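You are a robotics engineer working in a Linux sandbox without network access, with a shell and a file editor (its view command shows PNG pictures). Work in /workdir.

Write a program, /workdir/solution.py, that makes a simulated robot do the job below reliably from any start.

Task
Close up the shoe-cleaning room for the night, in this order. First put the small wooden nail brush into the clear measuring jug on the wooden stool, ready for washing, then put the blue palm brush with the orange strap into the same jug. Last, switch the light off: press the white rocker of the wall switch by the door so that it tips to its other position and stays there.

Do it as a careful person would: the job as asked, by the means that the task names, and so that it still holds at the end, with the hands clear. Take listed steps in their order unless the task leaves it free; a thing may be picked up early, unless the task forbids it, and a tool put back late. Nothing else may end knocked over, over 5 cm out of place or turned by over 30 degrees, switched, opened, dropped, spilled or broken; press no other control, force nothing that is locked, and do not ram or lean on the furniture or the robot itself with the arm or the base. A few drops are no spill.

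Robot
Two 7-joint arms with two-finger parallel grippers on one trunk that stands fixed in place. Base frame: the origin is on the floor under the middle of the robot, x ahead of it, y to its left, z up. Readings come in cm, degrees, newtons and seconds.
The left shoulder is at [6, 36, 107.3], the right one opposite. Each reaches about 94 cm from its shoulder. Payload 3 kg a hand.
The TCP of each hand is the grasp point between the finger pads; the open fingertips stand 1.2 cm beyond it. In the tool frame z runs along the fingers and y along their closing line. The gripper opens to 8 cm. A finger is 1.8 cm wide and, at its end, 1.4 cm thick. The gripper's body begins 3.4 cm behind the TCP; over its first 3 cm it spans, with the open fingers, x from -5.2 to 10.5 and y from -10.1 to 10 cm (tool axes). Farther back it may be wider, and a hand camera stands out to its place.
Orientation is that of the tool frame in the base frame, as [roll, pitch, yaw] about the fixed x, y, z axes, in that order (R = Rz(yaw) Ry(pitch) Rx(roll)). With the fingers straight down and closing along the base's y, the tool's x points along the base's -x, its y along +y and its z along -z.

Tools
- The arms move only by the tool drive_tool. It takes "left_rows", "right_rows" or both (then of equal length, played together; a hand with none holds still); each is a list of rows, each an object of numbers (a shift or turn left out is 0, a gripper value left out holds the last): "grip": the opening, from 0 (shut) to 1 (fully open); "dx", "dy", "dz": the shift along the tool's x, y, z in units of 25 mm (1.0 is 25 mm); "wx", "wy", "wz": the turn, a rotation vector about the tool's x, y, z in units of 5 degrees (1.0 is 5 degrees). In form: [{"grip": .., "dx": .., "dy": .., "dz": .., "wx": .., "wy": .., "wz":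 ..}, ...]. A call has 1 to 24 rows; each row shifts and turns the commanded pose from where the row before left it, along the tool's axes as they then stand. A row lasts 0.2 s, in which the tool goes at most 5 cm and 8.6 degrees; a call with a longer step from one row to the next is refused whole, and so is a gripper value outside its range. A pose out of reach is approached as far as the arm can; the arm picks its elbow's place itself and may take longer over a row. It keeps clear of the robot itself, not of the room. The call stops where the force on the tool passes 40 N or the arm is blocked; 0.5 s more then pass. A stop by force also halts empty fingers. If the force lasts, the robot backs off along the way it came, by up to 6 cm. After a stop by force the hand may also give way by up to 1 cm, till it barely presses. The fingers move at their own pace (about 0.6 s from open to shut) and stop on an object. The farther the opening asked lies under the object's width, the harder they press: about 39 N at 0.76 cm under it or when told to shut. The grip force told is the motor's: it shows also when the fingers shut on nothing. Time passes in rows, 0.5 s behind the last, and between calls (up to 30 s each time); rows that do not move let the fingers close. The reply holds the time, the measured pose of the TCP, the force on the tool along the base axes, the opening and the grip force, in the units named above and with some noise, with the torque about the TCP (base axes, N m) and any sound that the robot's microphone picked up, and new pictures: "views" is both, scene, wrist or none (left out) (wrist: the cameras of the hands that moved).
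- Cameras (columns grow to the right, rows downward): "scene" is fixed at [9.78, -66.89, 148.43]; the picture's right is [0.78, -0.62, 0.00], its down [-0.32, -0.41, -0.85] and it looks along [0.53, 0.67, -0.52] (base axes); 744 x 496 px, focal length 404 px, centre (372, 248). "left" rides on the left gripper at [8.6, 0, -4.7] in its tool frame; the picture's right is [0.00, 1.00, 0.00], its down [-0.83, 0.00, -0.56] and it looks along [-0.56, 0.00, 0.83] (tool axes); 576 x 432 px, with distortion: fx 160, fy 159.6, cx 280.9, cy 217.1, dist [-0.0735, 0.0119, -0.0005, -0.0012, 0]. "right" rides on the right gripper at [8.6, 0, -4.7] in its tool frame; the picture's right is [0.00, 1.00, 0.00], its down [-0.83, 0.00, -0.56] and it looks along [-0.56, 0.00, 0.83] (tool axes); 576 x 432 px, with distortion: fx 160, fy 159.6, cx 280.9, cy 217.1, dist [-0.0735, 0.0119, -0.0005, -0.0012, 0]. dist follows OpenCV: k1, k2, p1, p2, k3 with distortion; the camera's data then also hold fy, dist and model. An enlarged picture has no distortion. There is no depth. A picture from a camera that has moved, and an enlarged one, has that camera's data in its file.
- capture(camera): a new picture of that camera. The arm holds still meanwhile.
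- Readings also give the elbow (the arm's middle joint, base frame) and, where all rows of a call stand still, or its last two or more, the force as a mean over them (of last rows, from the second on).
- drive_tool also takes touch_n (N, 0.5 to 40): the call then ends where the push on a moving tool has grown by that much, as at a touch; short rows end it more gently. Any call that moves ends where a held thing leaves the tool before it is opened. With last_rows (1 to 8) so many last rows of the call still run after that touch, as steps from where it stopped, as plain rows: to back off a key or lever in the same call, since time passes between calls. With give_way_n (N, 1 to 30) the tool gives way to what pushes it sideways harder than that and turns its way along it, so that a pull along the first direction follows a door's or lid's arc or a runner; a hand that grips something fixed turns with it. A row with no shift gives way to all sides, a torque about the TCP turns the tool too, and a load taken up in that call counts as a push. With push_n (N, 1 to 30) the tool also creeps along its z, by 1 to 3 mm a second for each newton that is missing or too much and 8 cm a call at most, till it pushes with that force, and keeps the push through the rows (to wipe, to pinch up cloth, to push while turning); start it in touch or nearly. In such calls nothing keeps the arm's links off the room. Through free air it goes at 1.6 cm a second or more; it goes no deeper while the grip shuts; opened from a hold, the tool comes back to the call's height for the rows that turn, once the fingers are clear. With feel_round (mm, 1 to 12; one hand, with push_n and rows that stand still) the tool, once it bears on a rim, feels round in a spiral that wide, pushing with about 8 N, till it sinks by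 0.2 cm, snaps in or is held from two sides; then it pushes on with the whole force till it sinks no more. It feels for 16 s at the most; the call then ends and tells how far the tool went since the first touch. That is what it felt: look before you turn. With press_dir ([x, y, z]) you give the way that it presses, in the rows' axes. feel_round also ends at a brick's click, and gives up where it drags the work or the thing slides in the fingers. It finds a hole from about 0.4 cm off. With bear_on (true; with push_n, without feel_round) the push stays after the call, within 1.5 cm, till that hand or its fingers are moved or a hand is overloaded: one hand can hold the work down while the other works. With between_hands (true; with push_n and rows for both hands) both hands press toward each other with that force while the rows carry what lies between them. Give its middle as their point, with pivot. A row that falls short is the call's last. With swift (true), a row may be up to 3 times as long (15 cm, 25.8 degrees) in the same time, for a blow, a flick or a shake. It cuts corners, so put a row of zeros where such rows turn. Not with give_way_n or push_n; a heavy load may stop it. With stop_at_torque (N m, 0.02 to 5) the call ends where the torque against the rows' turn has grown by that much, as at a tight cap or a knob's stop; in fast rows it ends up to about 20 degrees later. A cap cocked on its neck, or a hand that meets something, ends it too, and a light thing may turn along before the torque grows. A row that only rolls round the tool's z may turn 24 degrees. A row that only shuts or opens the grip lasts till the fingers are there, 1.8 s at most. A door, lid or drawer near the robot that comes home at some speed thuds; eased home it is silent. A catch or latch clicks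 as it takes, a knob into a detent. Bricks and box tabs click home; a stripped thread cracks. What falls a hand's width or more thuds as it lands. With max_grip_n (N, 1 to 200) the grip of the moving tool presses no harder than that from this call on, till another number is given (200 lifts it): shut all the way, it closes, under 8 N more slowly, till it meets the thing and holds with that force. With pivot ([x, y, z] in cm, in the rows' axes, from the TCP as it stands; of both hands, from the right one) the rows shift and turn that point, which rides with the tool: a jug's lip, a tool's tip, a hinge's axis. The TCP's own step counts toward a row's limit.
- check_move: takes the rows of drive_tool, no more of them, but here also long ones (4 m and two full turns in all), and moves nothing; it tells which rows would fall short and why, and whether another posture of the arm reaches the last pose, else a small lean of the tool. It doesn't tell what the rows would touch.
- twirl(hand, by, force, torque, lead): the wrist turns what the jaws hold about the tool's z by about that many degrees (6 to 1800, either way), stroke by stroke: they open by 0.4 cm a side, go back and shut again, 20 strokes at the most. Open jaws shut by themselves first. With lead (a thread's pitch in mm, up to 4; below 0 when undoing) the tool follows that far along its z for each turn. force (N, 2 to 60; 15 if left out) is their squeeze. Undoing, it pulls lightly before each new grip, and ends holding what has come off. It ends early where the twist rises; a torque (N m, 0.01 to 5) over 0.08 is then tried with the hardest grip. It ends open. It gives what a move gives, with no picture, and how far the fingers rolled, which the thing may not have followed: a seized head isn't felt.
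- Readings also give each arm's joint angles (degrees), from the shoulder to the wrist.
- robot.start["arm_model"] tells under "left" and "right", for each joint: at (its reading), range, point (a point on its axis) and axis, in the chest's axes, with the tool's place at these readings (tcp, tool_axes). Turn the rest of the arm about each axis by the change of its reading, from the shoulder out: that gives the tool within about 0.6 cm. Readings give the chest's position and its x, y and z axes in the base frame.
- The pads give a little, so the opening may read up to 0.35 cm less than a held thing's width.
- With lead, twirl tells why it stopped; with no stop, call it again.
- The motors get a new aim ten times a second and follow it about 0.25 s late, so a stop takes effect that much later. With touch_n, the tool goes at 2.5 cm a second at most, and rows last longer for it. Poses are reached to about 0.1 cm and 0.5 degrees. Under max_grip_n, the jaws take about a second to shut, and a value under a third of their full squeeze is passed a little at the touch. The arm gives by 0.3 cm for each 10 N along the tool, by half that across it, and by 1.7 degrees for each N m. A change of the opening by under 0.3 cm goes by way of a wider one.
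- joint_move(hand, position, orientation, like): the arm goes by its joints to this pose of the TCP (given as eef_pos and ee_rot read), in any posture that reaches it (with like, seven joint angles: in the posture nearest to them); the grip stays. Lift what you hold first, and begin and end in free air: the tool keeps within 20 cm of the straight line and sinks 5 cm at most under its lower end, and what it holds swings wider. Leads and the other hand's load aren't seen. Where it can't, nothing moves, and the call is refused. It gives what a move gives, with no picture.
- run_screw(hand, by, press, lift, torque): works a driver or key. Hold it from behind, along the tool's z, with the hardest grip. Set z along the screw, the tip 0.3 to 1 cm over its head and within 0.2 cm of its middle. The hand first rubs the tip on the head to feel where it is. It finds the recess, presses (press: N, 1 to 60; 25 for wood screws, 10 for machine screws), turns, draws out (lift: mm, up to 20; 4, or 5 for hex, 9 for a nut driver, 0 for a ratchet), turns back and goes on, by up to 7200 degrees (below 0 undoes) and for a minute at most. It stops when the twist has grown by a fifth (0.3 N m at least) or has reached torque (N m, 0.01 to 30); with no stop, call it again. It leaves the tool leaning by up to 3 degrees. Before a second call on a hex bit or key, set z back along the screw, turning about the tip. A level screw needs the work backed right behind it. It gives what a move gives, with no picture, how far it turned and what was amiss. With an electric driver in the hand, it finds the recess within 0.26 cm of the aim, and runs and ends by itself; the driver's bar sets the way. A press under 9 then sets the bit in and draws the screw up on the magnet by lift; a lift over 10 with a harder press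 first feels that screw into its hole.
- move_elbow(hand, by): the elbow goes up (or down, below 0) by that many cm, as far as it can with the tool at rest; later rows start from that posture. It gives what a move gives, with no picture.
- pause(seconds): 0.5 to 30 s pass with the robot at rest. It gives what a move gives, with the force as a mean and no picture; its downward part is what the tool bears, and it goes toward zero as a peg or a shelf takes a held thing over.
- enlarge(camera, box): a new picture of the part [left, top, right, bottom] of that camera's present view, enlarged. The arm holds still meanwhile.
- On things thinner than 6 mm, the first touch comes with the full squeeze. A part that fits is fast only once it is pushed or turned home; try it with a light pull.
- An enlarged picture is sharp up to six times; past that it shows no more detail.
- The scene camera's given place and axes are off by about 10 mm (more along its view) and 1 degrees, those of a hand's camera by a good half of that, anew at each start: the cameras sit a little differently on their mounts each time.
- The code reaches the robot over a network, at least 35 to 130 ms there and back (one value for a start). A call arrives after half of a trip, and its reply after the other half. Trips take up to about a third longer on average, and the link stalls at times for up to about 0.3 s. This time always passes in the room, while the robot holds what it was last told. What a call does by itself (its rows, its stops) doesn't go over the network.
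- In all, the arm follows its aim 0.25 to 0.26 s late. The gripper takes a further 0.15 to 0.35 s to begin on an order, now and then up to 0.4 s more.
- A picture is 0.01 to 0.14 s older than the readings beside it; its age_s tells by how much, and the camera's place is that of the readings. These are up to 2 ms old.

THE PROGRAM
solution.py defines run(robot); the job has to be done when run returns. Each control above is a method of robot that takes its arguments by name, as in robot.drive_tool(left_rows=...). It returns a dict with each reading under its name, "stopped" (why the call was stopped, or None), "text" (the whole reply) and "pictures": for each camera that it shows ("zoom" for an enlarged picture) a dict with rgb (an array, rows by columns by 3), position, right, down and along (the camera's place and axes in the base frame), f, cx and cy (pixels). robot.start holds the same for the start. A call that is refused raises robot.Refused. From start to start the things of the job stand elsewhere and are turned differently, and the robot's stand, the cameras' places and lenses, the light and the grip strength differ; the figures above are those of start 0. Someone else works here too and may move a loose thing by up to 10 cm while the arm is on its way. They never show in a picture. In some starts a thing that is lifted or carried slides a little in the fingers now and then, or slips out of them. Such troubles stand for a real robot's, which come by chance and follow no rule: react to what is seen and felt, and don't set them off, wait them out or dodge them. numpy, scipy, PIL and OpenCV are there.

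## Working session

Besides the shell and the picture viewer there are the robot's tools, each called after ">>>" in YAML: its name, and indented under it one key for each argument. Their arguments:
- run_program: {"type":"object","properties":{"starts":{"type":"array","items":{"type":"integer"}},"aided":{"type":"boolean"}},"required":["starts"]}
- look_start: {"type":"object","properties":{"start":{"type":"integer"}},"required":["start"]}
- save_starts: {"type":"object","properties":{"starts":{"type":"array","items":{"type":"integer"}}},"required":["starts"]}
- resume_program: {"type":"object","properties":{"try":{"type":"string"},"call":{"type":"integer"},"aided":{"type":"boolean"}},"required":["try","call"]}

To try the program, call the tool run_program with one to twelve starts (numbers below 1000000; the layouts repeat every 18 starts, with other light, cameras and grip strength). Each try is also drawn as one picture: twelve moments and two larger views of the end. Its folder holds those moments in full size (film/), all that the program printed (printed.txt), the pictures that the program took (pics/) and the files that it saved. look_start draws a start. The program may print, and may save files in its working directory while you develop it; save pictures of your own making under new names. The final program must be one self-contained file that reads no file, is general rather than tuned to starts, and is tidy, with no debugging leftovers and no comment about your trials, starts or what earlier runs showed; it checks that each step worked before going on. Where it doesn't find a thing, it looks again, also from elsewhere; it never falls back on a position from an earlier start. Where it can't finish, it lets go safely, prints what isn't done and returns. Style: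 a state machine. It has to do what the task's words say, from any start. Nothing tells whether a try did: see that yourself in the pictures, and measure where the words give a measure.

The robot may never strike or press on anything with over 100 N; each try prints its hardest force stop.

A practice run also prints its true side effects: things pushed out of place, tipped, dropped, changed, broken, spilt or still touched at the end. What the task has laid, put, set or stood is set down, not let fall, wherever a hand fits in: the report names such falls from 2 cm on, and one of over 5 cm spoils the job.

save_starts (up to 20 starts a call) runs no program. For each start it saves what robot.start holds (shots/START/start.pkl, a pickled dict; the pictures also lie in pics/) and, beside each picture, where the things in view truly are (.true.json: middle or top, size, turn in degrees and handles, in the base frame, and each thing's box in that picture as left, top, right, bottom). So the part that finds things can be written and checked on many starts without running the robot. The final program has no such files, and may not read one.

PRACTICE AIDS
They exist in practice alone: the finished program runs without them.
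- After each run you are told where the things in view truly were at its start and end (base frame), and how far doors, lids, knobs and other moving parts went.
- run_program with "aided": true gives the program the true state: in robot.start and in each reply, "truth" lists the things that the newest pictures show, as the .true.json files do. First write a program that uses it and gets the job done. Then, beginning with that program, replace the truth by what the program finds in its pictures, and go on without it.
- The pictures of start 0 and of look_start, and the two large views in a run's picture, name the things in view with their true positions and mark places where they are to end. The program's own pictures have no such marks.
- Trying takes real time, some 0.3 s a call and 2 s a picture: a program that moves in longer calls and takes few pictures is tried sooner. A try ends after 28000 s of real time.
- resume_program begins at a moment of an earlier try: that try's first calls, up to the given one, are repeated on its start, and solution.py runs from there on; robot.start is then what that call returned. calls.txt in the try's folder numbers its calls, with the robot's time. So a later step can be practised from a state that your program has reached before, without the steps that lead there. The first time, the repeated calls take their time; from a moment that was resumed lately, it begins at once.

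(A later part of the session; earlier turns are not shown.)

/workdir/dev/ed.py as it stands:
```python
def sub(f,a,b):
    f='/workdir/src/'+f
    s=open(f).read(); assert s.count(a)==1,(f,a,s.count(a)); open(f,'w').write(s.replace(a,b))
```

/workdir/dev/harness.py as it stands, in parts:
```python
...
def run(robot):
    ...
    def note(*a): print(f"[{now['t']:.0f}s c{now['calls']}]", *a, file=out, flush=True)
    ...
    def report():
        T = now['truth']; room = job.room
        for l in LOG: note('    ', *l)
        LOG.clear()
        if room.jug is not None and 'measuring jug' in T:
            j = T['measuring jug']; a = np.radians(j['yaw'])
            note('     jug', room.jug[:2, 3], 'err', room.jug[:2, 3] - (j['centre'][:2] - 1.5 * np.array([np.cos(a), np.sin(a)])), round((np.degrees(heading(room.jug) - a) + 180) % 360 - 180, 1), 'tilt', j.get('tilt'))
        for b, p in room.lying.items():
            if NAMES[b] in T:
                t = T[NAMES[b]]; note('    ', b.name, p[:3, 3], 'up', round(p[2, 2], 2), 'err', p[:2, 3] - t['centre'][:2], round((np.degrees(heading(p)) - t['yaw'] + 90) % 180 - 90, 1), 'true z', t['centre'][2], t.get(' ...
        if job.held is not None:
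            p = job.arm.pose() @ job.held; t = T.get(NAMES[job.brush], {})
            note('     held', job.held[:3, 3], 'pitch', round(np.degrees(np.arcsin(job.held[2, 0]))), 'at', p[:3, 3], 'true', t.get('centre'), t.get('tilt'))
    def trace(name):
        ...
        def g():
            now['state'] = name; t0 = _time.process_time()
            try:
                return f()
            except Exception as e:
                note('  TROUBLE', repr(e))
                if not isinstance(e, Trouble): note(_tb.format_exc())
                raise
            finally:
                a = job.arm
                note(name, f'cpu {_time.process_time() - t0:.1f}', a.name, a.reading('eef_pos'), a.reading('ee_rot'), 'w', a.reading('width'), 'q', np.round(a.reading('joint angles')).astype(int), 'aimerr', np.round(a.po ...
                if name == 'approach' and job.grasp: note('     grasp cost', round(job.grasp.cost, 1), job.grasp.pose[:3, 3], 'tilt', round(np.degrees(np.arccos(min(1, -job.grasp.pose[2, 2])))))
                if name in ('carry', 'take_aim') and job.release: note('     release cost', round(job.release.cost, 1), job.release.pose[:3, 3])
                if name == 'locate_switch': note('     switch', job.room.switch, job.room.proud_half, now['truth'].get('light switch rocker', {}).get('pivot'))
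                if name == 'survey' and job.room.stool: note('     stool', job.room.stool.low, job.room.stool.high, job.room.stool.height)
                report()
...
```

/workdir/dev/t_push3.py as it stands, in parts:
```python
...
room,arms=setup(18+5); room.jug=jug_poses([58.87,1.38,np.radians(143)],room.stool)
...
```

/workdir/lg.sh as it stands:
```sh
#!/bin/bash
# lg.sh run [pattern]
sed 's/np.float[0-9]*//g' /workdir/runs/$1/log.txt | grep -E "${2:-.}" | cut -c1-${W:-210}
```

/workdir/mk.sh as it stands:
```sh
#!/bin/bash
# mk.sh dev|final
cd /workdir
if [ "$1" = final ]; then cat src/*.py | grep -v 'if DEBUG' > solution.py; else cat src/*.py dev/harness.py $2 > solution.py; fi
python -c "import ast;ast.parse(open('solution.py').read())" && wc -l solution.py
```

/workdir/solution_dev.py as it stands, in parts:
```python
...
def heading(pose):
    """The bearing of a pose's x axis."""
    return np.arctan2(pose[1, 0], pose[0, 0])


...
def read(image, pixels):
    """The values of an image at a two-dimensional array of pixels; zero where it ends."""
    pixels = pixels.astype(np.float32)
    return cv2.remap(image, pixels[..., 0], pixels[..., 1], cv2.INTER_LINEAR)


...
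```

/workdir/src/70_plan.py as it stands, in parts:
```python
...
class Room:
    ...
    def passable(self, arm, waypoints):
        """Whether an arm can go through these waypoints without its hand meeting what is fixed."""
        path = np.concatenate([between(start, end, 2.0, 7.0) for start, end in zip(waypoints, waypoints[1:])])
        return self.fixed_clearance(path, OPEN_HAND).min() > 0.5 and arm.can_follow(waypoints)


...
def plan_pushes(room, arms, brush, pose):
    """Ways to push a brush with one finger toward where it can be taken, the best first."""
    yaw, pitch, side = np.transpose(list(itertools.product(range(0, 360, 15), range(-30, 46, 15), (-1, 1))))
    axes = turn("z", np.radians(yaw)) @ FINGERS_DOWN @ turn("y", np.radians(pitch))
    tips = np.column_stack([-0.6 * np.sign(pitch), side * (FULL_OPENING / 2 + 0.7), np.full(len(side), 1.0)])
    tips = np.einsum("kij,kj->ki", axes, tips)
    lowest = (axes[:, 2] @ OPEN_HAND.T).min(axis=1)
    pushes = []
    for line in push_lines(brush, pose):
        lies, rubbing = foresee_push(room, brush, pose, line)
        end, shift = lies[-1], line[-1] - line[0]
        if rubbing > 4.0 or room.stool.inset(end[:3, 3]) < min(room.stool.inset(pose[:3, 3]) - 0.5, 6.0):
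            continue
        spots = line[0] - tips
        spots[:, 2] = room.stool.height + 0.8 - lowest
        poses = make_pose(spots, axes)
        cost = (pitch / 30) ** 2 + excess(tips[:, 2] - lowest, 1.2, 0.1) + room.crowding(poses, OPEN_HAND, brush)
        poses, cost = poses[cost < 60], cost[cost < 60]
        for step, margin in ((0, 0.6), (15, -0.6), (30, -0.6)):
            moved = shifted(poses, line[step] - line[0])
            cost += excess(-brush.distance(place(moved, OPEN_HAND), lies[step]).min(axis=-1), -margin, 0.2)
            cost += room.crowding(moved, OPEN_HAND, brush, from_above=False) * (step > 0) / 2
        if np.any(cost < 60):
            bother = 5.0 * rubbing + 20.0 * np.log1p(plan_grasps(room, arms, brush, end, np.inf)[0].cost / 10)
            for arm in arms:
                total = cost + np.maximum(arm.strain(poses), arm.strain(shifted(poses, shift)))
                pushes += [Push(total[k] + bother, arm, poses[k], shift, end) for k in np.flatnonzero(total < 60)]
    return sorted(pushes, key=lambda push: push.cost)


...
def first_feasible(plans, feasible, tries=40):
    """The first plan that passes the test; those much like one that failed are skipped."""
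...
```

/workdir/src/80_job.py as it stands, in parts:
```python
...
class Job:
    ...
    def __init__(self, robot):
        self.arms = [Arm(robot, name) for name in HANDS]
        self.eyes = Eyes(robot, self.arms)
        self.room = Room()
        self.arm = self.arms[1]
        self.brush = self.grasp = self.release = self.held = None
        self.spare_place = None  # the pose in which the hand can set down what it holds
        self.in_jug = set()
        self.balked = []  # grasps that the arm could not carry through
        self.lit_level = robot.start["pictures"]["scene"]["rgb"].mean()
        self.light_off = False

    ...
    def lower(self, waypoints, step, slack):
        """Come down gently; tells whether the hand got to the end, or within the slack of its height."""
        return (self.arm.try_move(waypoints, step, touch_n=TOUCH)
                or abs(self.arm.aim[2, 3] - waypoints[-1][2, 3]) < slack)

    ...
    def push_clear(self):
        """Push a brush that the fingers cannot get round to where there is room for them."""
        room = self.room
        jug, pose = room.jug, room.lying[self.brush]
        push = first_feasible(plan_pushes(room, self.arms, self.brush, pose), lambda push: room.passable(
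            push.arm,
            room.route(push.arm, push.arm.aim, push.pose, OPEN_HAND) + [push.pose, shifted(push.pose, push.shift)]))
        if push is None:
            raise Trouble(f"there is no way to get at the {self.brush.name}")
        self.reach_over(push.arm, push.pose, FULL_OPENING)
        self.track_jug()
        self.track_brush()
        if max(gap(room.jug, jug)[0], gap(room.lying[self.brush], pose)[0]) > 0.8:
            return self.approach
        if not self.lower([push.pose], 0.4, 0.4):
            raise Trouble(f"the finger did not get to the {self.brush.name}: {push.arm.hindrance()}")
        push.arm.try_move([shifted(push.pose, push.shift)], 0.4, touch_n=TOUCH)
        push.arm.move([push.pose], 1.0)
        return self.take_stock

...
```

```bash
cd /workdir/dev; cat > /tmp/e2.py <<'EOF'
from ed import sub
sub('80_job.py','''        push = first_feasible(plan_pushes(room, self.arms, self.brush, pose), lambda push: room.passable(
''','''        pushes = sorted(plan_pushes(room, self.arms, self.brush, pose), key=lambda push: push.cost + 15.0 * sum(
            np.abs(push.end - other.end).max() < 0.5 for other in self.pushes))
        push = first_feasible(pushes, lambda push: room.passable(
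''')
sub('80_job.py','''            return self.approach
        if not self.lower([push.pose], 0.4, 0.4):
''','''            return self.approach
        self.pushes.append(push)
        if not self.lower([push.pose], 0.4, 0.4):
''')
sub('80_job.py','''        self.balked = []  # grasps that the arm could not carry through
''','''        self.balked = []  # grasps that the arm could not carry through
        self.pushes = []  # those made so far, so that one that did not help is not made again
''')
sub('70_plan.py','''    """Ways to push a brush with one finger toward where it can be taken, the best first."""''','''    """Ways to push a brush with one finger toward where it can be taken."""''')
sub('70_plan.py','''    return sorted(pushes, key=lambda push: push.cost)
''','''    return pushes
''')
EOF
PYTHONPATH=. python /tmp/e2.py; sed -i 's/q=p\[0\];/q=min(p,key=lambda q:q.cost);/' t_push3.py
python - <<'EOF'
s=open('/workdir/dev/harness.py').read()
s=s.replace("""                if name == 'locate_switch':""","""                if name == 'push_clear' and job.pushes: q = job.pushes[-1]; note('     ! push cost', round(q.cost, 1), 'shift', q.shift, 'expect', q.end[:3, 3], round(np.degrees(heading(q.end))))
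                if name == 'locate_switch':""")
s=s.replace("""note('    ', b.name, p[:3, 3], 'up',""","""note('    ', b.name, p[:3, 3], round(np.degrees(heading(p))), 'up',""")
open('/workdir/dev/harness.py','w').write(s)
EOF
cd /workdir; ./mk.sh dev
```

```text
1646 solution.py
```

>>> resume_program:
  try: "022_start59"
  call: 70
  aided: true

```text
start 59: the program ran to its end; ended at 353 s after 211 calls; force stops 0; side effects: none; picture: runs/025_start59/film.png
truly, at the start (base frame, cm): nail brush middle [42.5, -27.0, 51.7], turned -117.0 degrees; measuring jug middle [56.5, 2.1, 57.2], turned 143.0 degrees; blue palm brush middle [28.2, -1.7, 51.4], turned 8.0 degrees; light switch rocker middle [78.6, -20.0, 119.3], turned to 7.0 degrees (shut -7.0, open 7.0)
truly, at the end (base frame, cm): nail brush middle [58.8, 2.1, 52.6], turned -36.0 degrees; measuring jug middle [57.3, 2.6, 57.2], turned 142.0 degrees; blue palm brush middle [59.3, 2.0, 55.8], turned 26.0 degrees; light switch rocker middle [78.6, -20.0, 119.3], turned to -6.9 degrees (shut -7.0, open 7.0)
truly, parts that move: light switch rocker turns from -7 (shut) to 7 (open) degrees: 7 at the start, -6.9 to 7 on the way, -6.9 at the end
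Done: both brushes are in the jug and the light is off.
```

```bash
cd /workdir; W=170 ./lg.sh 025_start59 'cpu|EXP|!|TROUBLE|nail brush \[|jug \[[0-9]' | awk '!seen[$3 $4 $5 $6 $7]++' | head -60
```

```text
[94s c12]    ! joint_move left [  3. -35.   5. 144.   3.  70.   7.] 2.5
[107s c18] survey cpu 3.5 right [41.95, -29.9, 112.06] [-179.8, -0.1, -180.0] w 4.27 q [ 25 -36 -13 144  -8  71  17] aimerr [-0.05  0.1   0.06]
[118s c26] locate_switch cpu 0.9 right [62.0, -33.11, 125.51] [180.0, 45.2, -179.7] w 4.27 q [  9 -21  -6 132  -9  24  10] aimerr [ 0.   -0.11  0.01]
[123s c36] take_stock cpu 1.1 right [42.15, -30.24, 111.82] [180.0, 0.2, -179.6] w 4.27 q [ 13 -35  -4 145  -2  70  11] aimerr [ 0.15 -0.24 -0.18]
[123s c36]      jug [58.87  1.33] err [-0.01 -0.05] -0.1 tilt 0
[123s c36]      nail brush [50.5  -0.12 51.97] -74 up 0.03 err [-0.7  -0.22] 0.7 true z 51.7 77
[123s c36] approach cpu 0.6 right [42.15, -30.24, 111.82] [180.0, 0.2, -179.6] w 4.27 q [ 13 -35  -4 145  -2  70  11] aimerr [ 0.15 -0.24 -0.18]
[158s c49] push_clear cpu 11.9 left [49.82, -3.11, 52.44] [179.8, 30.0, -135.0] w 8.01 q [ 79  85 -31  88  12  23 105] aimerr [0.02 0.01 0.1 ]
[158s c49]      ! push cost 50.8 shift [-1.62  5.78  0.  ] expect [48.63  4.29 51.97] -69
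[158s c49]      jug [58.82  1.33] err [-0.06 -0.05] -0.8 tilt 0
[158s c49]      nail brush [50.46 -0.21 51.94] -74 up 0.07 err [ 1.46 -4.31] -4.9 true z 51.7 77
[166s c61] take_stock cpu 1.0 left [42.0, 30.09, 112.13] [-179.7, -0.3, 179.9] w 8.01 q [  3 -35   5 144   3  71   6] aimerr [0. 0. 0.]
[166s c61]      nail brush [48.39  3.85 51.99] -67 up 0.02 err [-0.61 -0.25] 1.6 true z 51.7 77
[166s c61] approach cpu 0.7 left [42.0, 30.09, 112.13] [-179.7, -0.3, 179.9] w 8.01 q [  3 -35   5 144   3  71   6] aimerr [0. 0. 0.]
[208s c74] push_clear cpu 16.0 right [51.09, 15.37, 52.38] [-179.6, 30.1, 165.1] w 7.99 q [ 70  89 -24  68 -15  22 100] aimerr [-0.08 -0.14  0.04]
[208s c74]      ! push cost 14.3 shift [-3.65 -4.77  0.  ] expect [47.87  1.58 51.99] -26
[208s c74]      jug [58.77  1.33] err [-0.11 -0.05] -0.1 tilt 0
[208s c74]      nail brush [48.24  3.84 51.96] -67 up 0.04 err [0.14 3.04] -14.6 true z 51.8 90
[214s c85] take_stock cpu 1.2 right [42.1, -29.9, 112.19] [-180.0, 0.0, -179.7] w 7.99 q [ 20 -35  -9 144  -5  71  14] aimerr [0.1  0.1  0.19]
[214s c85]      jug [58.87  1.38] err [-0.01  0.  ] 0.6 tilt 0
[214s c85]      nail brush [47.5   0.31 51.92] -51 up 0.01 err [-0.6  -0.49] 0.6 true z 51.8 90
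[226s c90] approach cpu 0.9 right [46.43, 2.72, 68.85] [179.8, -44.9, -31.2] w 6.27 q [ 95  62 -41 116 -25  21 -56] aimerr [ 0.03 -0.25 -0.21]
[239s c104] close_in cpu 3.3 right [46.53, 3.02, 52.18] [-179.9, -45.3, -32.5] w 6.27 q [ 87  86 -34  93 -21  22 -48] aimerr [ 0.03 -0.02  0.12]
[239s c104]      jug [58.82  1.38] err [-0.06  0.  ] -0.1 tilt 0
[239s c104]      nail brush [47.57  0.37 51.94] -52 up 0.01 err [-0.53 -0.43] -0.1 true z 51.8 90
[243s c106] pick_up cpu 0.1 right [44.07, 3.06, 55.17] [-179.9, -45.3, -32.5] w 3.39 q [ 92  80 -34 101 -22  21 -47] aimerr [0.07 0.02 0.11]
[248s c108] carry cpu 0.1 right [57.98, 2.17, 74.46] [179.9, 9.7, -39.9] w 3.39 q [  28   47    8  100    6   36 -112] aimerr [0.08 0.03 0.16]
[248s c114] take_aim cpu 1.0 right [57.98, 2.17, 74.46] [179.9, 9.7, -39.9] w 3.39 q [  28   47    8  100    6   36 -112] aimerr [0.08 0.03 0.16]
[263s c122] put_in cpu 1.3 right [58.0, 2.09, 66.53] [179.9, 9.6, -39.9] w 4.08 q [  28   58    7   94    6   32 -113] aimerr [ 0.08 -0.02  0.03]
[263s c122]      jug [58.92  1.28] err [ 0.34 -0.4 ] -0.1 tilt 0
[265s c127] check_jug cpu 0.3 right [57.95, 2.07, 72.49] [180.0, 9.7, -40.0] w 7.97 q [  28   49    7   99    7   35 -113] aimerr [ 0.03 -0.04 -0.01]
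[272s c130]    ! joint_move right [  4. -35.   6. 144.   3.  71.   7.] 1.5
[273s c139] take_stock cpu 1.4 right [41.88, -29.76, 112.27] [180.0, 0.1, -179.9] w 7.97 q [  4 -35   6 144   3  71   7] aimerr [0. 0. 0.]
[273s c139]      jug [58.47  1.58] err [-0.11 -0.1 ] -0.1 tilt 0
[286s c144] approach cpu 0.8 left [28.44, -1.83, 68.88] [-179.9, 14.7, 7.8] w 8.01 q [ 17  45  29 136 -34  17 -98] aimerr [ 0.28 -0.13 -0.04]
[298s c157] close_in cpu 2.5 left [28.08, -1.7, 51.96] [179.7, 15.3, 6.7] w 8.01 q [ 29  71  16 115 -40   7 -98] aimerr [-0.12 -0.    0.04]
[298s c157]      jug [58.47  1.53] err [-0.11 -0.15] -0.8 tilt 0
[301s c159] pick_up cpu 0.1 left [28.14, -1.63, 54.92] [179.8, 15.2, 6.7] w 4.86 q [ 28  66  17 120 -37   8 -99] aimerr [-0.06  0.07 -0.  ]
[306s c161] carry cpu 0.1 left [58.41, 1.74, 70.05] [-180.0, 0.4, 27.0] w 4.86 q [  14   52   18  103  -29   30 -101] aimerr [-0.01  0.24 -0.25]
[306s c167] take_aim cpu 0.9 left [58.41, 1.74, 70.05] [-180.0, 0.4, 27.0] w 4.86 q [  14   52   18  103  -29   30 -101] aimerr [-0.01  0.24 -0.25]
[306s c167]      jug [58.47  1.63] err [-0.11 -0.05] -0.8 tilt 0
[316s c174] put_in cpu 0.6 left [58.35, 1.59, 67.98] [-179.6, 0.0, 26.9] w 5.55 q [  15   55   17  101  -31   29 -100] aimerr [-0.02 -0.01 -0.02]
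[316s c174]      jug [58.47  1.68] err [-0.01  0.  ] -2.1 tilt 0
[319s c179] check_jug cpu 0.8 left [58.3, 1.61, 73.98] [-179.7, -0.1, 27.0] w 8.0 q [  13   47   21  105  -29   33 -101] aimerr [-0.07  0.01 -0.02]
[327s c190] take_stock cpu 1.7 left [42.01, 29.64, 112.23] [179.9, -0.3, -179.9] w 8.0 q [  5 -35   4 144   3  71   8] aimerr [ 0.01 -0.36  0.23]
[327s c190]      jug [58.42  1.53] err [-0.06 -0.15] -0.8 tilt 0
[346s c204]    ! drive_tool None click {'right': ([76.89, -20.24, 120.79], 0.03)}
[353s c207] press_switch cpu 0.1 right [41.81, -30.08, 111.95] [179.8, 0.1, 179.8] w 0.03 q [  0 -36   8 145   5  70   5] aimerr [-0.19 -0.08 -0.05]
```

```bash
cd /workdir; (cat dev/x_drop.py; echo "SEED = 2; SPEC = lambda rng: (rng.uniform(8.8, 10.5), rng.uniform(-0.3, 0.3), rng.uniform(-.2, .2), False)") > /tmp/x.py; ./mk.sh dev /tmp/x.py
```

```text
1677 solution.py
```

>>> run_program:
  starts: [62,64,66,67,68,69,71,55]
  aided: true

```text
start 62: the program ran to its end; ended at 291 s after 272 calls; force stops 0; side effects: none; picture: runs/026_start62/film.png
truly, at the start (base frame, cm): nail brush middle [53.1, -23.9, 51.7], turned -50.0 degrees; measuring jug middle [63.5, 2.3, 57.2], turned 89.0 degrees; blue palm brush middle [62.2, 24.1, 51.4], turned 115.0 degrees; light switch rocker middle [83.6, -15.0, 119.3], turned to 7.0 degrees (shut -7.0, open 7.0)
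truly, at the end (base frame, cm): nail brush middle [63.6, 1.3, 52.1], turned -58.0 degrees; measuring jug middle [63.3, 2.5, 57.2], turned 89.0 degrees; blue palm brush middle [63.3, 0.1, 55.2], turned 76.0 degrees; light switch rocker middle [83.6, -15.0, 119.3], turned to -7.0 degrees (shut -7.0, open 7.0)
truly, parts that move: light switch rocker turns from -7 (shut) to 7 (open) degrees: 7 at the start, -7 to 7 on the way, -7 at the end
Done: both brushes are in the jug and the light is off.

start 64: the program ran to its end; ended at 318 s after 267 calls; force stops 0; side effects: none; picture: runs/026_start64/film.png
truly, at the start (base frame, cm): nail brush middle [61.0, -10.2, 51.7], turned -92.0 degrees; measuring jug middle [49.0, 21.3, 57.2], turned 163.0 degrees; blue palm brush middle [44.3, 6.4, 51.4], turned 25.0 degrees; light switch rocker middle [83.6, -15.0, 119.3], turned to 7.0 degrees (shut -7.0, open 7.0)
truly, at the end (base frame, cm): nail brush middle [50.9, 21.2, 52.4], turned -15.0 degrees; measuring jug middle [49.3, 21.1, 57.2], turned 163.0 degrees; blue palm brush middle [50.4, 20.7, 55.8], turned -147.0 degrees; light switch rocker middle [83.6, -15.0, 119.3], turned to -6.9 degrees (shut -7.0, open 7.0)
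truly, parts that move: light switch rocker turns from -7 (shut) to 7 (open) degrees: 7 at the start, -6.9 to 7 on the way, -6.9 at the end
Done: both brushes are in the jug and the light is off.

start 66: the program ran to its end; ended at 367 s after 279 calls; force stops 0; side effects: none; picture: runs/026_start66/film.png
truly, at the start (base frame, cm): nail brush middle [28.1, -11.1, 51.7], turned -90.0 degrees; measuring jug middle [45.2, 9.2, 57.2], turned -1.0 degrees; blue palm brush middle [26.9, 19.5, 51.4], turned -41.0 degrees; light switch rocker middle [73.6, -20.0, 119.3], turned to 7.0 degrees (shut -7.0, open 7.0)
truly, at the end (base frame, cm): nail brush middle [44.5, 8.9, 52.5], turned 128.0 degrees; measuring jug middle [45.5, 8.5, 57.2], turned 0.0 degrees; blue palm brush middle [44.3, 7.7, 55.9], turned -83.0 degrees; light switch rocker middle [73.6, -20.0, 119.3], turned to -6.9 degrees (shut -7.0, open 7.0)
truly, parts that move: light switch rocker turns from -7 (shut) to 7 (open) degrees: 7 at the start, -6.9 to 7 on the way, -6.9 at the end
Done: both brushes are in the jug and the light is off.

start 67: the program ran to its end; ended at 505 s after 431 calls; force stops 0; side effects: none; picture: runs/026_start67/film.png
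truly, at the start (base frame, cm): nail brush middle [38.3, -28.3, 51.7], turned 174.0 degrees; measuring jug middle [42.6, 2.0, 57.2], turned 78.0 degrees; blue palm brush middle [61.9, 9.8, 51.4], turned -12.0 degrees; light switch rocker middle [73.6, -20.0, 119.3], turned to 7.0 degrees (shut -7.0, open 7.0)
truly, at the end (base frame, cm): nail brush middle [42.8, 1.0, 53.0], turned -147.0 degrees; measuring jug middle [43.1, 2.3, 57.2], turned 78.0 degrees; blue palm brush middle [43.8, 1.8, 56.9], turned -81.0 degrees; light switch rocker middle [73.6, -20.0, 119.3], turned to -6.9 degrees (shut -7.0, open 7.0)
truly, parts that move: light switch rocker turns from -7 (shut) to 7 (open) degrees: 7 at the start, -6.9 to 7 on the way, -6.9 at the end
carry2: the right hand did not get there: stopped in row 7 (right hand): the held thing left the tool; the commanded pose is now the measured one
carry2: the right hand did not get there: stopped in row 10 (right hand): the held thing left the tool; the commanded pose is now the measured one
carry2: the left hand did not get there: stopped in row 10 (left hand): the held thing left the tool; the commanded pose is now the measured one
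push_clear: the left hand did not get there: stopped in row 5 (left hand): the arm was blocked (arm near the robot's body); the commanded pose is now the measured one
take_stock: the left hand did not get there: stopped in row 2 (left hand): the arm was blocked (arm near the robot's body); the commanded pose is now the measured one
take_stock: the left hand did not get there: stopped in row 2 (left hand): the arm was blocked; the commanded pose is now the measured one
take_stock: the left hand did not get there: stopped in row 1 (left hand): the arm was blocked (forearm on the robot's body); the commanded pose is now the measured one
Done: both brushes are in the jug and the light is off.

start 68: the program ran to its end; ended at 332 s after 275 calls; force stops 0; side effects: none; picture: runs/026_start68/film.png
truly, at the start (base frame, cm): nail brush middle [52.5, -21.7, 51.7], turned -89.0 degrees; measuring jug middle [56.9, 10.4, 57.2], turned -83.0 degrees; blue palm brush middle [45.0, 11.7, 51.4], turned -100.0 degrees; light switch rocker middle [73.6, -15.0, 119.3], turned to 7.0 degrees (shut -7.0, open 7.0)
truly, at the end (base frame, cm): nail brush middle [56.7, 12.0, 52.7], turned -49.0 degrees; measuring jug middle [56.9, 10.5, 57.2], turned -83.0 degrees; blue palm brush middle [56.4, 12.9, 55.8], turned 120.0 degrees; light switch rocker middle [73.6, -15.0, 119.3], turned to -6.9 degrees (shut -7.0, open 7.0)
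truly, parts that move: light switch rocker turns from -7 (shut) to 7 (open) degrees: 7 at the start, -6.9 to 7 on the way, -6.9 at the end
Done: both brushes are in the jug and the light is off.

start 69: the program ran to its end; ended at 457 s after 343 calls; force stops 0; side effects: none; picture: runs/026_start69/film.png
truly, at the start (base frame, cm): nail brush middle [47.2, -16.7, 51.7], turned -60.0 degrees; measuring jug middle [50.3, 18.8, 57.2], turned 147.0 degrees; blue palm brush middle [31.2, 15.8, 51.4], turned 71.0 degrees; light switch rocker middle [83.6, -15.0, 119.3], turned to 7.0 degrees (shut -7.0, open 7.0)
truly, at the end (base frame, cm): nail brush middle [51.1, 17.9, 52.2], turned 158.0 degrees; measuring jug middle [50.0, 19.1, 57.2], turned 147.0 degrees; blue palm brush middle [51.4, 18.7, 55.4], turned -71.0 degrees; light switch rocker middle [83.6, -15.0, 119.3], turned to -6.9 degrees (shut -7.0, open 7.0)
truly, parts that move: light switch rocker turns from -7 (shut) to 7 (open) degrees: 7 at the start, -6.9 to 7 on the way, -6.9 at the end
Done: both brushes are in the jug and the light is off.

start 71: the program ran to its end; ended at 393 s after 311 calls; force stops 0; side effects: none; picture: runs/026_start71/film.png
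truly, at the start (base frame, cm): nail brush middle [39.4, -22.3, 51.7], turned 86.0 degrees; measuring jug middle [52.1, -0.2, 57.2], turned 8.0 degrees; blue palm brush middle [44.2, 11.1, 51.4], turned -13.0 degrees; light switch rocker middle [78.6, -20.0, 119.3], turned to 7.0 degrees (shut -7.0, open 7.0)
truly, at the end (base frame, cm): nail brush middle [50.6, -0.5, 52.1], turned 50.0 degrees; measuring jug middle [52.1, -0.3, 57.2], turned 8.0 degrees; blue palm brush middle [50.2, -0.8, 55.2], turned 18.0 degrees; light switch rocker middle [78.6, -20.0, 119.3], turned to -6.9 degrees (shut -7.0, open 7.0)
truly, parts that move: light switch rocker turns from -7 (shut) to 7 (open) degrees: 7 at the start, -6.9 to 7 on the way, -6.9 at the end
carry2: the left hand did not get there: stopped in row 7 (left hand): the held thing left the tool; the commanded pose is now the measured one
Done: both brushes are in the jug and the light is off.

start 55: the program ran to its end; ended at 315 s after 304 calls; force stops 1, the hardest at 40 N; side effects: none; picture: runs/026_start55/film.png
truly, at the start (base frame, cm): nail brush middle [48.0, -13.4, 51.7], turned 143.0 degrees; measuring jug middle [68.9, -15.1, 57.2], turned -5.0 degrees; blue palm brush middle [38.3, 20.3, 51.4], turned 110.0 degrees; light switch rocker middle [78.6, -20.0, 119.3], turned to 7.0 degrees (shut -7.0, open 7.0)
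truly, at the end (base frame, cm): nail brush middle [67.3, -14.9, 52.1], turned 33.0 degrees; measuring jug middle [68.8, -15.1, 57.2], turned -5.0 degrees; blue palm brush middle [67.6, -14.7, 55.2], turned 33.0 degrees; light switch rocker middle [78.6, -20.0, 119.3], turned to -6.9 degrees (shut -7.0, open 7.0)
truly, parts that move: light switch rocker turns from -7 (shut) to 7 (open) degrees: 7 at the start, -6.9 to 7 on the way, -6.9 at the end
carry2: the right hand did not get there: stopped in row 21 (right hand): the held thing left the tool; the commanded pose is now the measured one
pick_up: the nail brush is not in the fingers
pick_up: the right hand did not get there: stopped in row 4 (right hand): the force on the tool passed its limit at 40 N (the readings are from after the stop); the commanded pose is now the measured one
carry2: the right hand did not get there: stopped in row 14 (right hand): the held thing left the tool; the commanded pose is now the measured one
Done: both brushes are in the jug and the light is off.
```

```bash
cd /workdir; W=200 ./lg.sh 026_start67 'cpu|EXP|!|TROUBLE|brush \[|jug \[[0-9]' | awk '!seen[$3 $4 $5 $6 $7]++' | awk '{t=substr($1,2)+0; if (t>150) print}' | head -70; echo; W=200 ./lg.sh 026_start55 'cpu|EXP|!|TROUBLE|brush \[|jug \[[0-9]|grasp cost' | awk '!seen[$3 $4 $5 $6 $7]++' | head -50
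```

```text
[159s c159] put_in cpu 1.6 left [42.7, 0.97, 67.1] [179.8, 9.9, 31.0] w 4.22 q [ 16  48  20 125 -24  16 -95] aimerr [0.11 0.11 0.03]
[162s c164] check_jug cpu 0.2 left [42.54, 0.78, 73.08] [179.8, 9.8, 31.0] w 8.0 q [ 12  39  26 129 -20  20 -97] aimerr [-0.05 -0.08  0.01]
[169s c175] take_stock cpu 1.2 left [41.95, 29.87, 112.17] [-179.9, 0.4, 179.9] w 8.0 q [  7 -35   2 145   2  70   8] aimerr [-0.05 -0.13  0.17]
[169s c175]      jug [42.16  0.65] err [-0.13  0.02] -0.7 tilt 0
[169s c175]      palm brush [61.75  9.95 52.09] -12 up 1.0 err [-0.15  0.15] 0.3 true z 51.4 0
[176s c179] approach cpu 0.8 left [61.41, 10.12, 68.77] [179.8, -0.1, 168.5] w 8.0 q [ 15  50   9 106 -16  25  25] aimerr [-0.34  0.17 -0.25]
[188s c193] close_in cpu 3.0 left [61.55, 9.82, 51.97] [-179.7, -0.2, 168.1] w 8.0 q [ 18  77   6  84 -16  20  23] aimerr [-0.1   0.04 -0.12]
[188s c193]      jug [42.11  0.55] err [-0.18 -0.08] -0.7 tilt 0
[188s c193]      palm brush [61.65  9.78 52.19] -12 up 1.0 err [-0.25 -0.02] 0.0 true z 51.4 0
[192s c195] pick_up cpu 0.1 left [61.63, 9.87, 54.95] [-179.7, 0.1, 168.0] w 4.84 q [ 18  72   6  89 -16  19  24] aimerr [-0.02  0.09 -0.14]
[192s c196] EXP drop palm brush [38.77 -8.24 67.82] 9.403529485792891 -0.1363489990274613 0.07323315363945804
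[197s c198]    ! drive_tool None thud {'left': ([38.51, -8.12, 69.88], 5.51)}
[203s c209] take_stock cpu 1.3 left [41.85, 30.16, 112.21] [-179.8, 0.3, 179.9] w 5.51 q [ 15 -36  -5 145  -3  70  12] aimerr [-0.15  0.16  0.21]
[203s c209]      jug [42.21  0.6 ] err [-0.08 -0.03] -0.7 tilt 0
[203s c209]      palm brush [38.82 -8.19 52.08] -26 up 1.0 err [-0.08 -0.09] -0.6 true z 51.4 0
[203s c209] approach cpu 0.5 left [41.85, 30.16, 112.21] [-179.8, 0.3, 179.9] w 5.51 q [ 15 -36  -5 145  -3  70  12] aimerr [-0.15  0.16  0.21]
[244s c222] push_clear cpu 17.8 right [50.29, -7.57, 52.69] [-179.9, 30.2, -89.7] w 8.01 q [-12  84  26 106 -43  -6 -55] aimerr [-0.11  0.07  0.03]
[244s c222]      ! push cost 16.1 shift [-5.98 -0.46  0.  ] expect [36.64 -9.7  52.08] -55
[244s c222]      jug [42.31  0.55] err [ 0.02 -0.08] 0.0 tilt 0
[244s c222]      palm brush [38.98 -8.29 51.94] -25 up 1.0 err [ 4.08 -0.19] 10.7 true z 51.4 0
[251s c233] take_stock cpu 1.2 right [41.99, -30.3, 111.95] [179.6, -0.1, -179.9] w 8.01 q [-15 -37  20 144  13  72  -3] aimerr [-0.01 -0.3  -0.05]
[251s c233]      jug [42.26  0.65] err [-0.03  0.02] 0.7 tilt 0
[251s c233]      palm brush [34.82 -8.18 52.08] 144 up 1.0 err [-0.08 -0.08] -0.5 true z 51.4 0
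[251s c233] approach cpu 0.7 right [41.99, -30.3, 111.95] [179.6, -0.1, -179.9] w 8.01 q [-15 -37  20 144  13  72  -3] aimerr [-0.01 -0.3  -0.05]
[298s c246] push_clear cpu 24.3 right [37.91, -11.68, 52.89] [-179.9, -45.0, 119.9] w 8.01 q [-32  87  33 120 -23  12  66] aimerr [ 0.16 -0.12  0.21]
[298s c246]      ! push cost 14.7 shift [-5.96  0.68  0.  ] expect [32.4  -9.26 52.08] 114
[298s c246]      palm brush [34.84 -8.2  52.1 ] 144 up 1.0 err [3.04 0.2 ] 13.9 true z 51.4 0
[304s c257] take_stock cpu 1.0 right [41.61, -29.72, 111.97] [-179.9, -0.1, 179.8] w 8.01 q [ 21 -36 -10 145  -6  71  16] aimerr [-0.39  0.28 -0.03]
[304s c257]      palm brush [31.76 -8.44 52.06] 131 up 1.0 err [-0.04 -0.04] 0.8 true z 51.4 0
[314s c262] approach cpu 0.9 left [33.18, -9.98, 69.14] [-179.9, -45.2, 111.1] w 7.83 q [ 52  62  12  81 -15  84   1] aimerr [ 0.02  0.08 -0.24]
[326s c276] close_in cpu 2.9 left [33.15, -10.22, 52.59] [-179.9, -45.2, 110.3] w 7.83 q [ 56  92   9  49 -16  85  -2] aimerr [ 0.04 -0.09  0.21]
[326s c276]      palm brush [31.73 -8.51 52.09] 131 up 1.0 err [-0.07 -0.11] 0.5 true z 51.4 0
[330s c278] pick_up cpu 0.1 left [33.07, -10.65, 55.24] [-179.9, -45.2, 110.2] w 4.62 q [ 56  87  10  56 -16  84  -1] aimerr [-0.04 -0.02 -0.14]
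[333s c280]   TROUBLE Trouble('the left hand did not get there: stopped in row 10 (left hand): the held thing left the tool; the commanded pose is now the measured one')
[333s c280] carry cpu 0.1 left [33.29, -10.52, 73.45] [179.5, -35.5, 110.4] w 0.0 q [ 50  50  13  94 -16  73   2] aimerr [0. 0. 0.]
[335s c282] recover cpu 0.0 left [33.22, -10.56, 73.41] [179.9, -35.2, 110.1] w 0.62 q [ 50  50  13  95 -16  72   1] aimerr [-0.07 -0.04 -0.04]
[340s c292] take_stock cpu 1.1 left [42.27, 29.91, 111.78] [-179.9, -0.4, 179.8] w 0.62 q [ 15 -34  -4 144  -2  70  12] aimerr [ 0.27 -0.09 -0.22]
[340s c292]      palm brush [35.51 -1.56 52.85] 120 up 0.0 err [ 0.11 -0.06] -4.6 true z 52.4 83
[340s c292] approach cpu 0.6 left [42.27, 29.91, 111.78] [-179.9, -0.4, 179.8] w 0.62 q [ 15 -34  -4 144  -2  70  12] aimerr [ 0.27 -0.09 -0.22]
[375s c313]   TROUBLE Trouble("the left hand did not get there: stopped in row 5 (left hand): the arm was blocked (arm near the robot's body); the commanded pose is now the measured one")
[375s c313] push_clear cpu 10.6 left [33.29, -6.51, 52.46] [-179.8, 15.3, 179.9] w 8.01 q [ 78  72 -19 111 -24  -8  96] aimerr [0. 0. 0.]
[375s c313]      ! push cost 108.9 shift [-0.04  6.    0.  ] expect [36.39 -1.23 52.85] 106
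[375s c313]      jug [42.06  0.55] err [-0.53 -0.08] 0.0 tilt 0
[375s c313]      palm brush [35.39 -1.53 52.64] 122 up 0.01 err [-0.61 -1.43] 30.8 true z 52.4 83
[376s c314] recover cpu 0.0 left [33.28, -6.49, 52.44] [-179.8, 15.3, 179.9] w 8.01 q [ 78  72 -19 111 -24  -8  96] aimerr [-0.01  0.02 -0.02]
[376s c315] take_stock cpu 0.0 left [33.22, -6.57, 52.58] [-179.8, 15.3, 179.8] w 8.01 q [ 78  72 -19 111 -24  -8  96] aimerr [0. 0. 0.]
[377s c316] recover cpu 0.0 left [33.27, -6.5, 52.48] [-179.8, 15.3, 179.9] w 8.01 q [ 78  72 -19 111 -24  -8  96] aimerr [ 0.05  0.07 -0.1 ]
[378s c317] take_stock cpu 0.0 left [33.26, -6.41, 52.72] [-179.8, 15.4, 179.9] w 8.01 q [ 78  72 -19 112 -24  -8  96] aimerr [0. 0. 0.]
[379s c318] recover cpu 0.0 left [33.26, -6.39, 52.71] [-179.8, 15.3, 179.9] w 8.01 q [ 78  72 -19 112 -24  -8  96] aimerr [ 0.    0.02 -0.01]
[379s c319] take_stock cpu 0.0 left [33.25, -6.4, 52.71] [-179.8, 15.3, 179.9] w 8.01 q [ 78  72 -19 112 -24  -8  96] aimerr [0. 0. 0.]
[386s c331] take_stock cpu 1.2 left [42.05, 30.19, 112.11] [-179.8, 0.1, 179.9] w 8.01 q [ 11 -35  -2 144  -1  70  10] aimerr [0.05 0.19 0.11]
[386s c331]      jug [42.56  0.8 ] err [-0.03  0.17] 0.0 tilt 0
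[386s c331]      palm brush [35.99 -0.4  52.79] 98 up 0.0 err [ 0.29 -0.  ] 0.2 true z 52.4 83
[386s c331] approach cpu 0.7 left [42.05, 30.19, 112.11] [-179.8, 0.1, 179.9] w 8.01 q [ 11 -35  -2 144  -1  70  10] aimerr [0.05 0.19 0.11]
[420s c349] push_clear cpu 8.7 right [37.82, -11.08, 52.69] [-179.9, 30.0, -164.7] w 8.01 q [-64 -94 144 117 164  26 -65] aimerr [0.04 0.04 0.03]
[420s c349]      ! push cost 93.0 shift [-0.86  5.94  0.  ] expect [35.3   4.38 52.79] 98
[420s c349]      jug [42.56  0.75] err [-0.23 -0.08] 0.0 tilt 0
[420s c349]      palm brush [35.92 -0.34 52.76] 98 up 0.01 err [ 1.32 -4.74] -7.0 true z 52.4 83
[425s c351]    ! joint_move right [  3. -34.   6. 144.   3.  70.   7.] 2.1999999999999886
[427s c360] take_stock cpu 1.0 right [42.28, -29.91, 111.99] [-180.0, -0.2, 179.9] w 8.01 q [  3 -34   6 144   3  70   7] aimerr [0. 0. 0.]
[427s c360]      jug [42.71  0.9 ] err [-0.08  0.07] 0.0 tilt 0
[427s c360]      palm brush [34.75  4.32 52.78] 103 up 0.0 err [ 0.15 -0.08] -1.5 true z 52.4 83
[437s c365] approach cpu 0.7 right [34.01, 6.35, 70.14] [-168.3, -44.2, -84.5] w 5.65 q [ 65  50   2 103 -35  67  -8] aimerr [0.07 0.03 0.02]
[449s c379] close_in cpu 2.5 right [34.06, 6.35, 52.93] [-168.3, -44.3, -83.5] w 5.65 q [ 53  79  15  80 -54  69   1] aimerr [ 0.16 -0.07 -0.03]
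[449s c379]      jug [42.76  0.9 ] err [-0.03  0.07] 0.0 tilt 0
[449s c379]      palm brush [34.75  4.44 52.58] 105 up 0.0 err [0.15 0.04] -0.4 true z 52.4 83
[453s c381] pick_up cpu 0.1 right [32.58, 6.4, 55.98] [-168.3, -44.2, -83.5] w 2.83 q [ 38  80  33  85 -71  82   8] aimerr [ 0.18 -0.02  0.02]
[457s c383] carry cpu 0.1 right [42.81, 2.16, 73.49] [-179.7, 0.0, -89.8] w 2.83 q [ -8  54  50 122 -71  41   1] aimerr [-0.    0.05  0.04]
[457s c389] take_aim cpu 0.9 right [42.81, 2.16, 73.49] [-179.7, 0.0, -89.8] w 2.83 q [ -8  54  50 122 -71  41   1] aimerr [-0.    0.05  0.04]
[457s c389]      jug [42.81  0.8 ] err [ 0.02 -0.03] 0.0 tilt 0

[24s c17] survey cpu 3.6 right [42.03, -30.19, 112.09] [179.7, 0.2, -179.9] w 8.0 q [ 13 -35  -4 144  -2  70  11] aimerr [ 0.03 -0.19  0.09]
[36s c25] locate_switch cpu 0.7 right [61.62, -32.91, 124.98] [179.8, 45.2, -179.8] w 8.0 q [ -1 -22   4 133  -1  23   4] aimerr [ 0.12  0.09 -0.27]
[40s c35] take_stock cpu 1.0 right [41.73, -29.82, 112.23] [-179.9, 0.0, 179.7] w 8.0 q [  0 -36   8 144   5  71   5] aimerr [-0.27  0.18  0.23]
[40s c35]      nail brush [ 47.96 -13.32  52.77] 143 up 1.0 err [-0.04  0.08] 0.5 true z 51.7 0
[40s c35]      palm brush [38.18 20.29 51.98] 110 up 1.0 err [-0.12 -0.01] 0.4 true z 51.4 0
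[51s c40] approach cpu 1.0 right [48.28, -13.74, 68.63] [179.9, 0.0, -36.6] w 6.71 q [ 16  40   7 132 -30   9 -93] aimerr [ 0.32 -0.42 -0.26]
[51s c40]      grasp cost 0.9 [ 47.96 -13.32  52.67] tilt 0
[64s c54] close_in cpu 3.2 right [47.95, -13.32, 52.32] [179.8, 0.0, -36.6] w 6.71 q [ 23  68   0 113 -32  -1 -88] aimerr [-0.14  0.07 -0.16]
[64s c54]      nail brush [ 48.09 -13.39  52.58] 143 up 1.0 err [0.09 0.01] 0.5 true z 51.7 0
[66s c56] pick_up cpu 0.2 right [48.16, -13.4, 55.71] [179.9, -0.1, -36.6] w 3.53 q [ 22  62   0 118 -32   0 -88] aimerr [ 0.07 -0.01  0.23]
[66s c57] EXP drop nail brush [ 58.62 -16.63  67.69] 8.974386778921124 -0.17901221090041086 -0.14287846798167886
[71s c58]    ! drive_tool stopped in row 21 (right hand): the held thing left the tool; the commanded pose is now the measured one thud {'right': ([52.71, -14.84, 70.33], 0.0)}
[74s c60] recover cpu 0.0 right [52.79, -14.87, 70.35] [179.6, 0.4, -136.0] w 0.61 q [ 28  39  -3 129  10  12 -28] aimerr [ 0.08 -0.03  0.02]
[77s c62]    ! joint_move right [  3. -35.   5. 145.   3.  70.   6.] 1.5
[79s c71] take_stock cpu 1.2 right [42.06, -30.05, 111.85] [-179.9, 0.0, -179.8] w 0.61 q [  3 -35   5 145   3  70   6] aimerr [0. 0. 0.]
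[79s c71]      nail brush [ 51.28 -14.39  52.73] 71 up 1.0 err [-0.02  0.01] 0.6 true z 51.7 0
[79s c71]      palm brush [38.17 20.3  52.02] 111 up 1.0 err [-0.13 -0.  ] 0.6 true z 51.4 0
[88s c75] approach cpu 0.8 right [50.69, -15.6, 69.25] [-179.9, 15.2, -119.4] w 6.67 q [  5  43  11 137 -21 -10 -27] aimerr [-0.13  0.1   0.14]
[88s c75]      grasp cost 2.3 [ 50.82 -15.7   52.63] tilt 15
[96s c91] close_in cpu 3.4 right [50.91, -15.69, 55.88] [179.6, 15.1, -119.5] w 6.67 q [ 10  66   6 120 -20 -16 -29] aimerr [ 0.07  0.1  -0.15]
[96s c91]      nail brush [ 48.35 -19.72  52.68] 69 up 1.0 err [ 0.05 -0.12] -0.5 true z 51.7 0
[103s c95] approach cpu 0.7 right [48.58, -19.54, 68.62] [179.9, -0.1, -110.5] w 6.67 q [ 13  38   4 137 -25   5 -29] aimerr [ 0.23  0.18 -0.27]
[103s c95]      grasp cost 0.7 [ 48.35 -19.72  52.58] tilt 0
[116s c109] close_in cpu 3.2 right [48.21, -19.85, 52.46] [179.8, 0.4, -109.5] w 6.67 q [ 18  67  -2 118 -25  -6 -28] aimerr [-0.14 -0.2  -0.02]
[116s c109]      nail brush [ 48.35 -19.65  52.58] 70 up 1.0 err [ 0.05 -0.05] 0.2 true z 51.7 0
[120s c111]   TROUBLE Trouble('the nail brush is not in the fingers')
[120s c111] pick_up cpu 0.2 right [48.4, -19.57, 55.52] [-179.7, -0.5, -109.9] w 2.84 q [ 20  62  -2 122 -24  -4 -27] aimerr [0.05 0.08 0.04]
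[122s c113] recover cpu 0.0 right [48.4, -19.58, 55.52] [-179.7, -0.5, -109.9] w 0.62 q [ 20  62  -2 122 -24  -4 -27] aimerr [0.05 0.07 0.04]
[127s c123] take_stock cpu 1.2 right [42.03, -29.27, 112.24] [-179.7, 0.0, -179.9] w 0.62 q [  0 -35   9 144   5  71   6] aimerr [0.03 0.73 0.24]
[127s c123]      nail brush [ 48.33 -19.32  52.71] 69 up 1.0 err [0.03 0.08] -0.1 true z 51.7 0
[127s c123]      palm brush [38.17 20.3  51.99] 110 up 1.0 err [-0.13 -0.  ] 0.5 true z 51.4 0
[135s c127] approach cpu 0.9 right [48.55, -19.82, 68.73] [-179.9, -0.2, -111.4] w 6.67 q [ 13  38   3 137 -24   5 -29] aimerr [ 0.22 -0.5  -0.16]
[135s c127]      grasp cost 0.7 [ 48.33 -19.32  52.61] tilt 0
[148s c141] close_in cpu 3.3 right [48.48, -19.61, 52.53] [-180.0, 0.3, -110.9] w 6.67 q [ 19  67  -2 118 -24  -5 -27] aimerr [ 0.15 -0.16  0.04]
[148s c141]      nail brush [ 48.33 -19.45  52.59] 69 up 1.0 err [ 0.03 -0.05] -0.2 true z 51.7 0
[151s c143]   TROUBLE Trouble('the right hand did not get there: stopped in row 4 (right hand): the force on the tool passed its limit at 40 N (the readings are from after the stop); the commanded pos
[151s c143] pick_up cpu 0.1 right [48.31, -19.53, 54.68] [-179.9, -0.1, -111.4] w 0.37 q [ 19  63  -2 121 -24  -5 -27] aimerr [0. 0. 0.]
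[152s c144] recover cpu 0.0 right [48.34, -19.53, 54.64] [-179.9, 0.0, -111.4] w 3.35 q [ 19  63  -2 121 -24  -5 -27] aimerr [ 0.03  0.   -0.04]
[156s c154] take_stock cpu 1.2 right [41.74, -30.05, 112.19] [179.6, 0.0, -179.8] w 3.34 q [ -1 -36   9 145   6  71   4] aimerr [-0.26 -0.05  0.19]
[156s c154]      nail brush [ 47.97 -19.08  52.76] 69 up 1.0 err [-0.03  0.02] 0.1 true z 51.7 0
[156s c154]      palm brush [38.17 20.29 51.98] 110 up 1.0 err [-0.13 -0.01] 0.3 true z 51.4 0
[164s c158] approach cpu 0.9 right [47.96, -19.53, 68.82] [-179.7, -0.5, -110.9] w 6.65 q [ 14  38   3 138 -27   5 -26] aimerr [-0.01 -0.45 -0.07]
[164s c158]      grasp cost 0.7 [ 47.97 -19.08  52.66] tilt 0
[178s c172] close_in cpu 3.2 right [47.98, -19.29, 52.33] [179.8, -0.1, -111.4] w 6.65 q [ 19  67  -2 118 -26  -5 -24] aimerr [-0.03 -0.06 -0.15]
[178s c172]      nail brush [ 48.01 -19.23  52.58] 69 up 1.0 err [ 0.01 -0.13] -0.3 true z 51.7 0
[181s c174] pick_up cpu 0.2 right [48.05, -19.3, 55.4] [179.8, 0.0, -111.4] w 3.53 q [ 19  62  -2 122 -27  -4 -24] aimerr [ 0.04 -0.07 -0.08]
[184s c176] carry cpu 0.1 right [67.68, -15.09, 69.99] [179.8, 0.0, -146.1] w 3.53 q [ 12  53   6  98 -10  30  -9] aimerr [ 0.26 -0.17 -0.15]
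[184s c182] take_aim cpu 1.1 right [67.68, -15.09, 69.99] [179.8, 0.0, -146.1] w 3.53 q [ 12  53   6  98 -10  30  -9] aimerr [ 0.26 -0.17 -0.15]
[194s c188]    ! drive_tool None thud {'right': ([67.14, -15.01, 62.03], 4.25)}
[196s c189] put_in cpu 0.7 right [67.18, -14.85, 66.19] [179.8, 0.0, -146.1] w 4.25 q [ 13  58   6  95 -10  28  -9] aimerr [-0.09  0.16 -0.  ]
```

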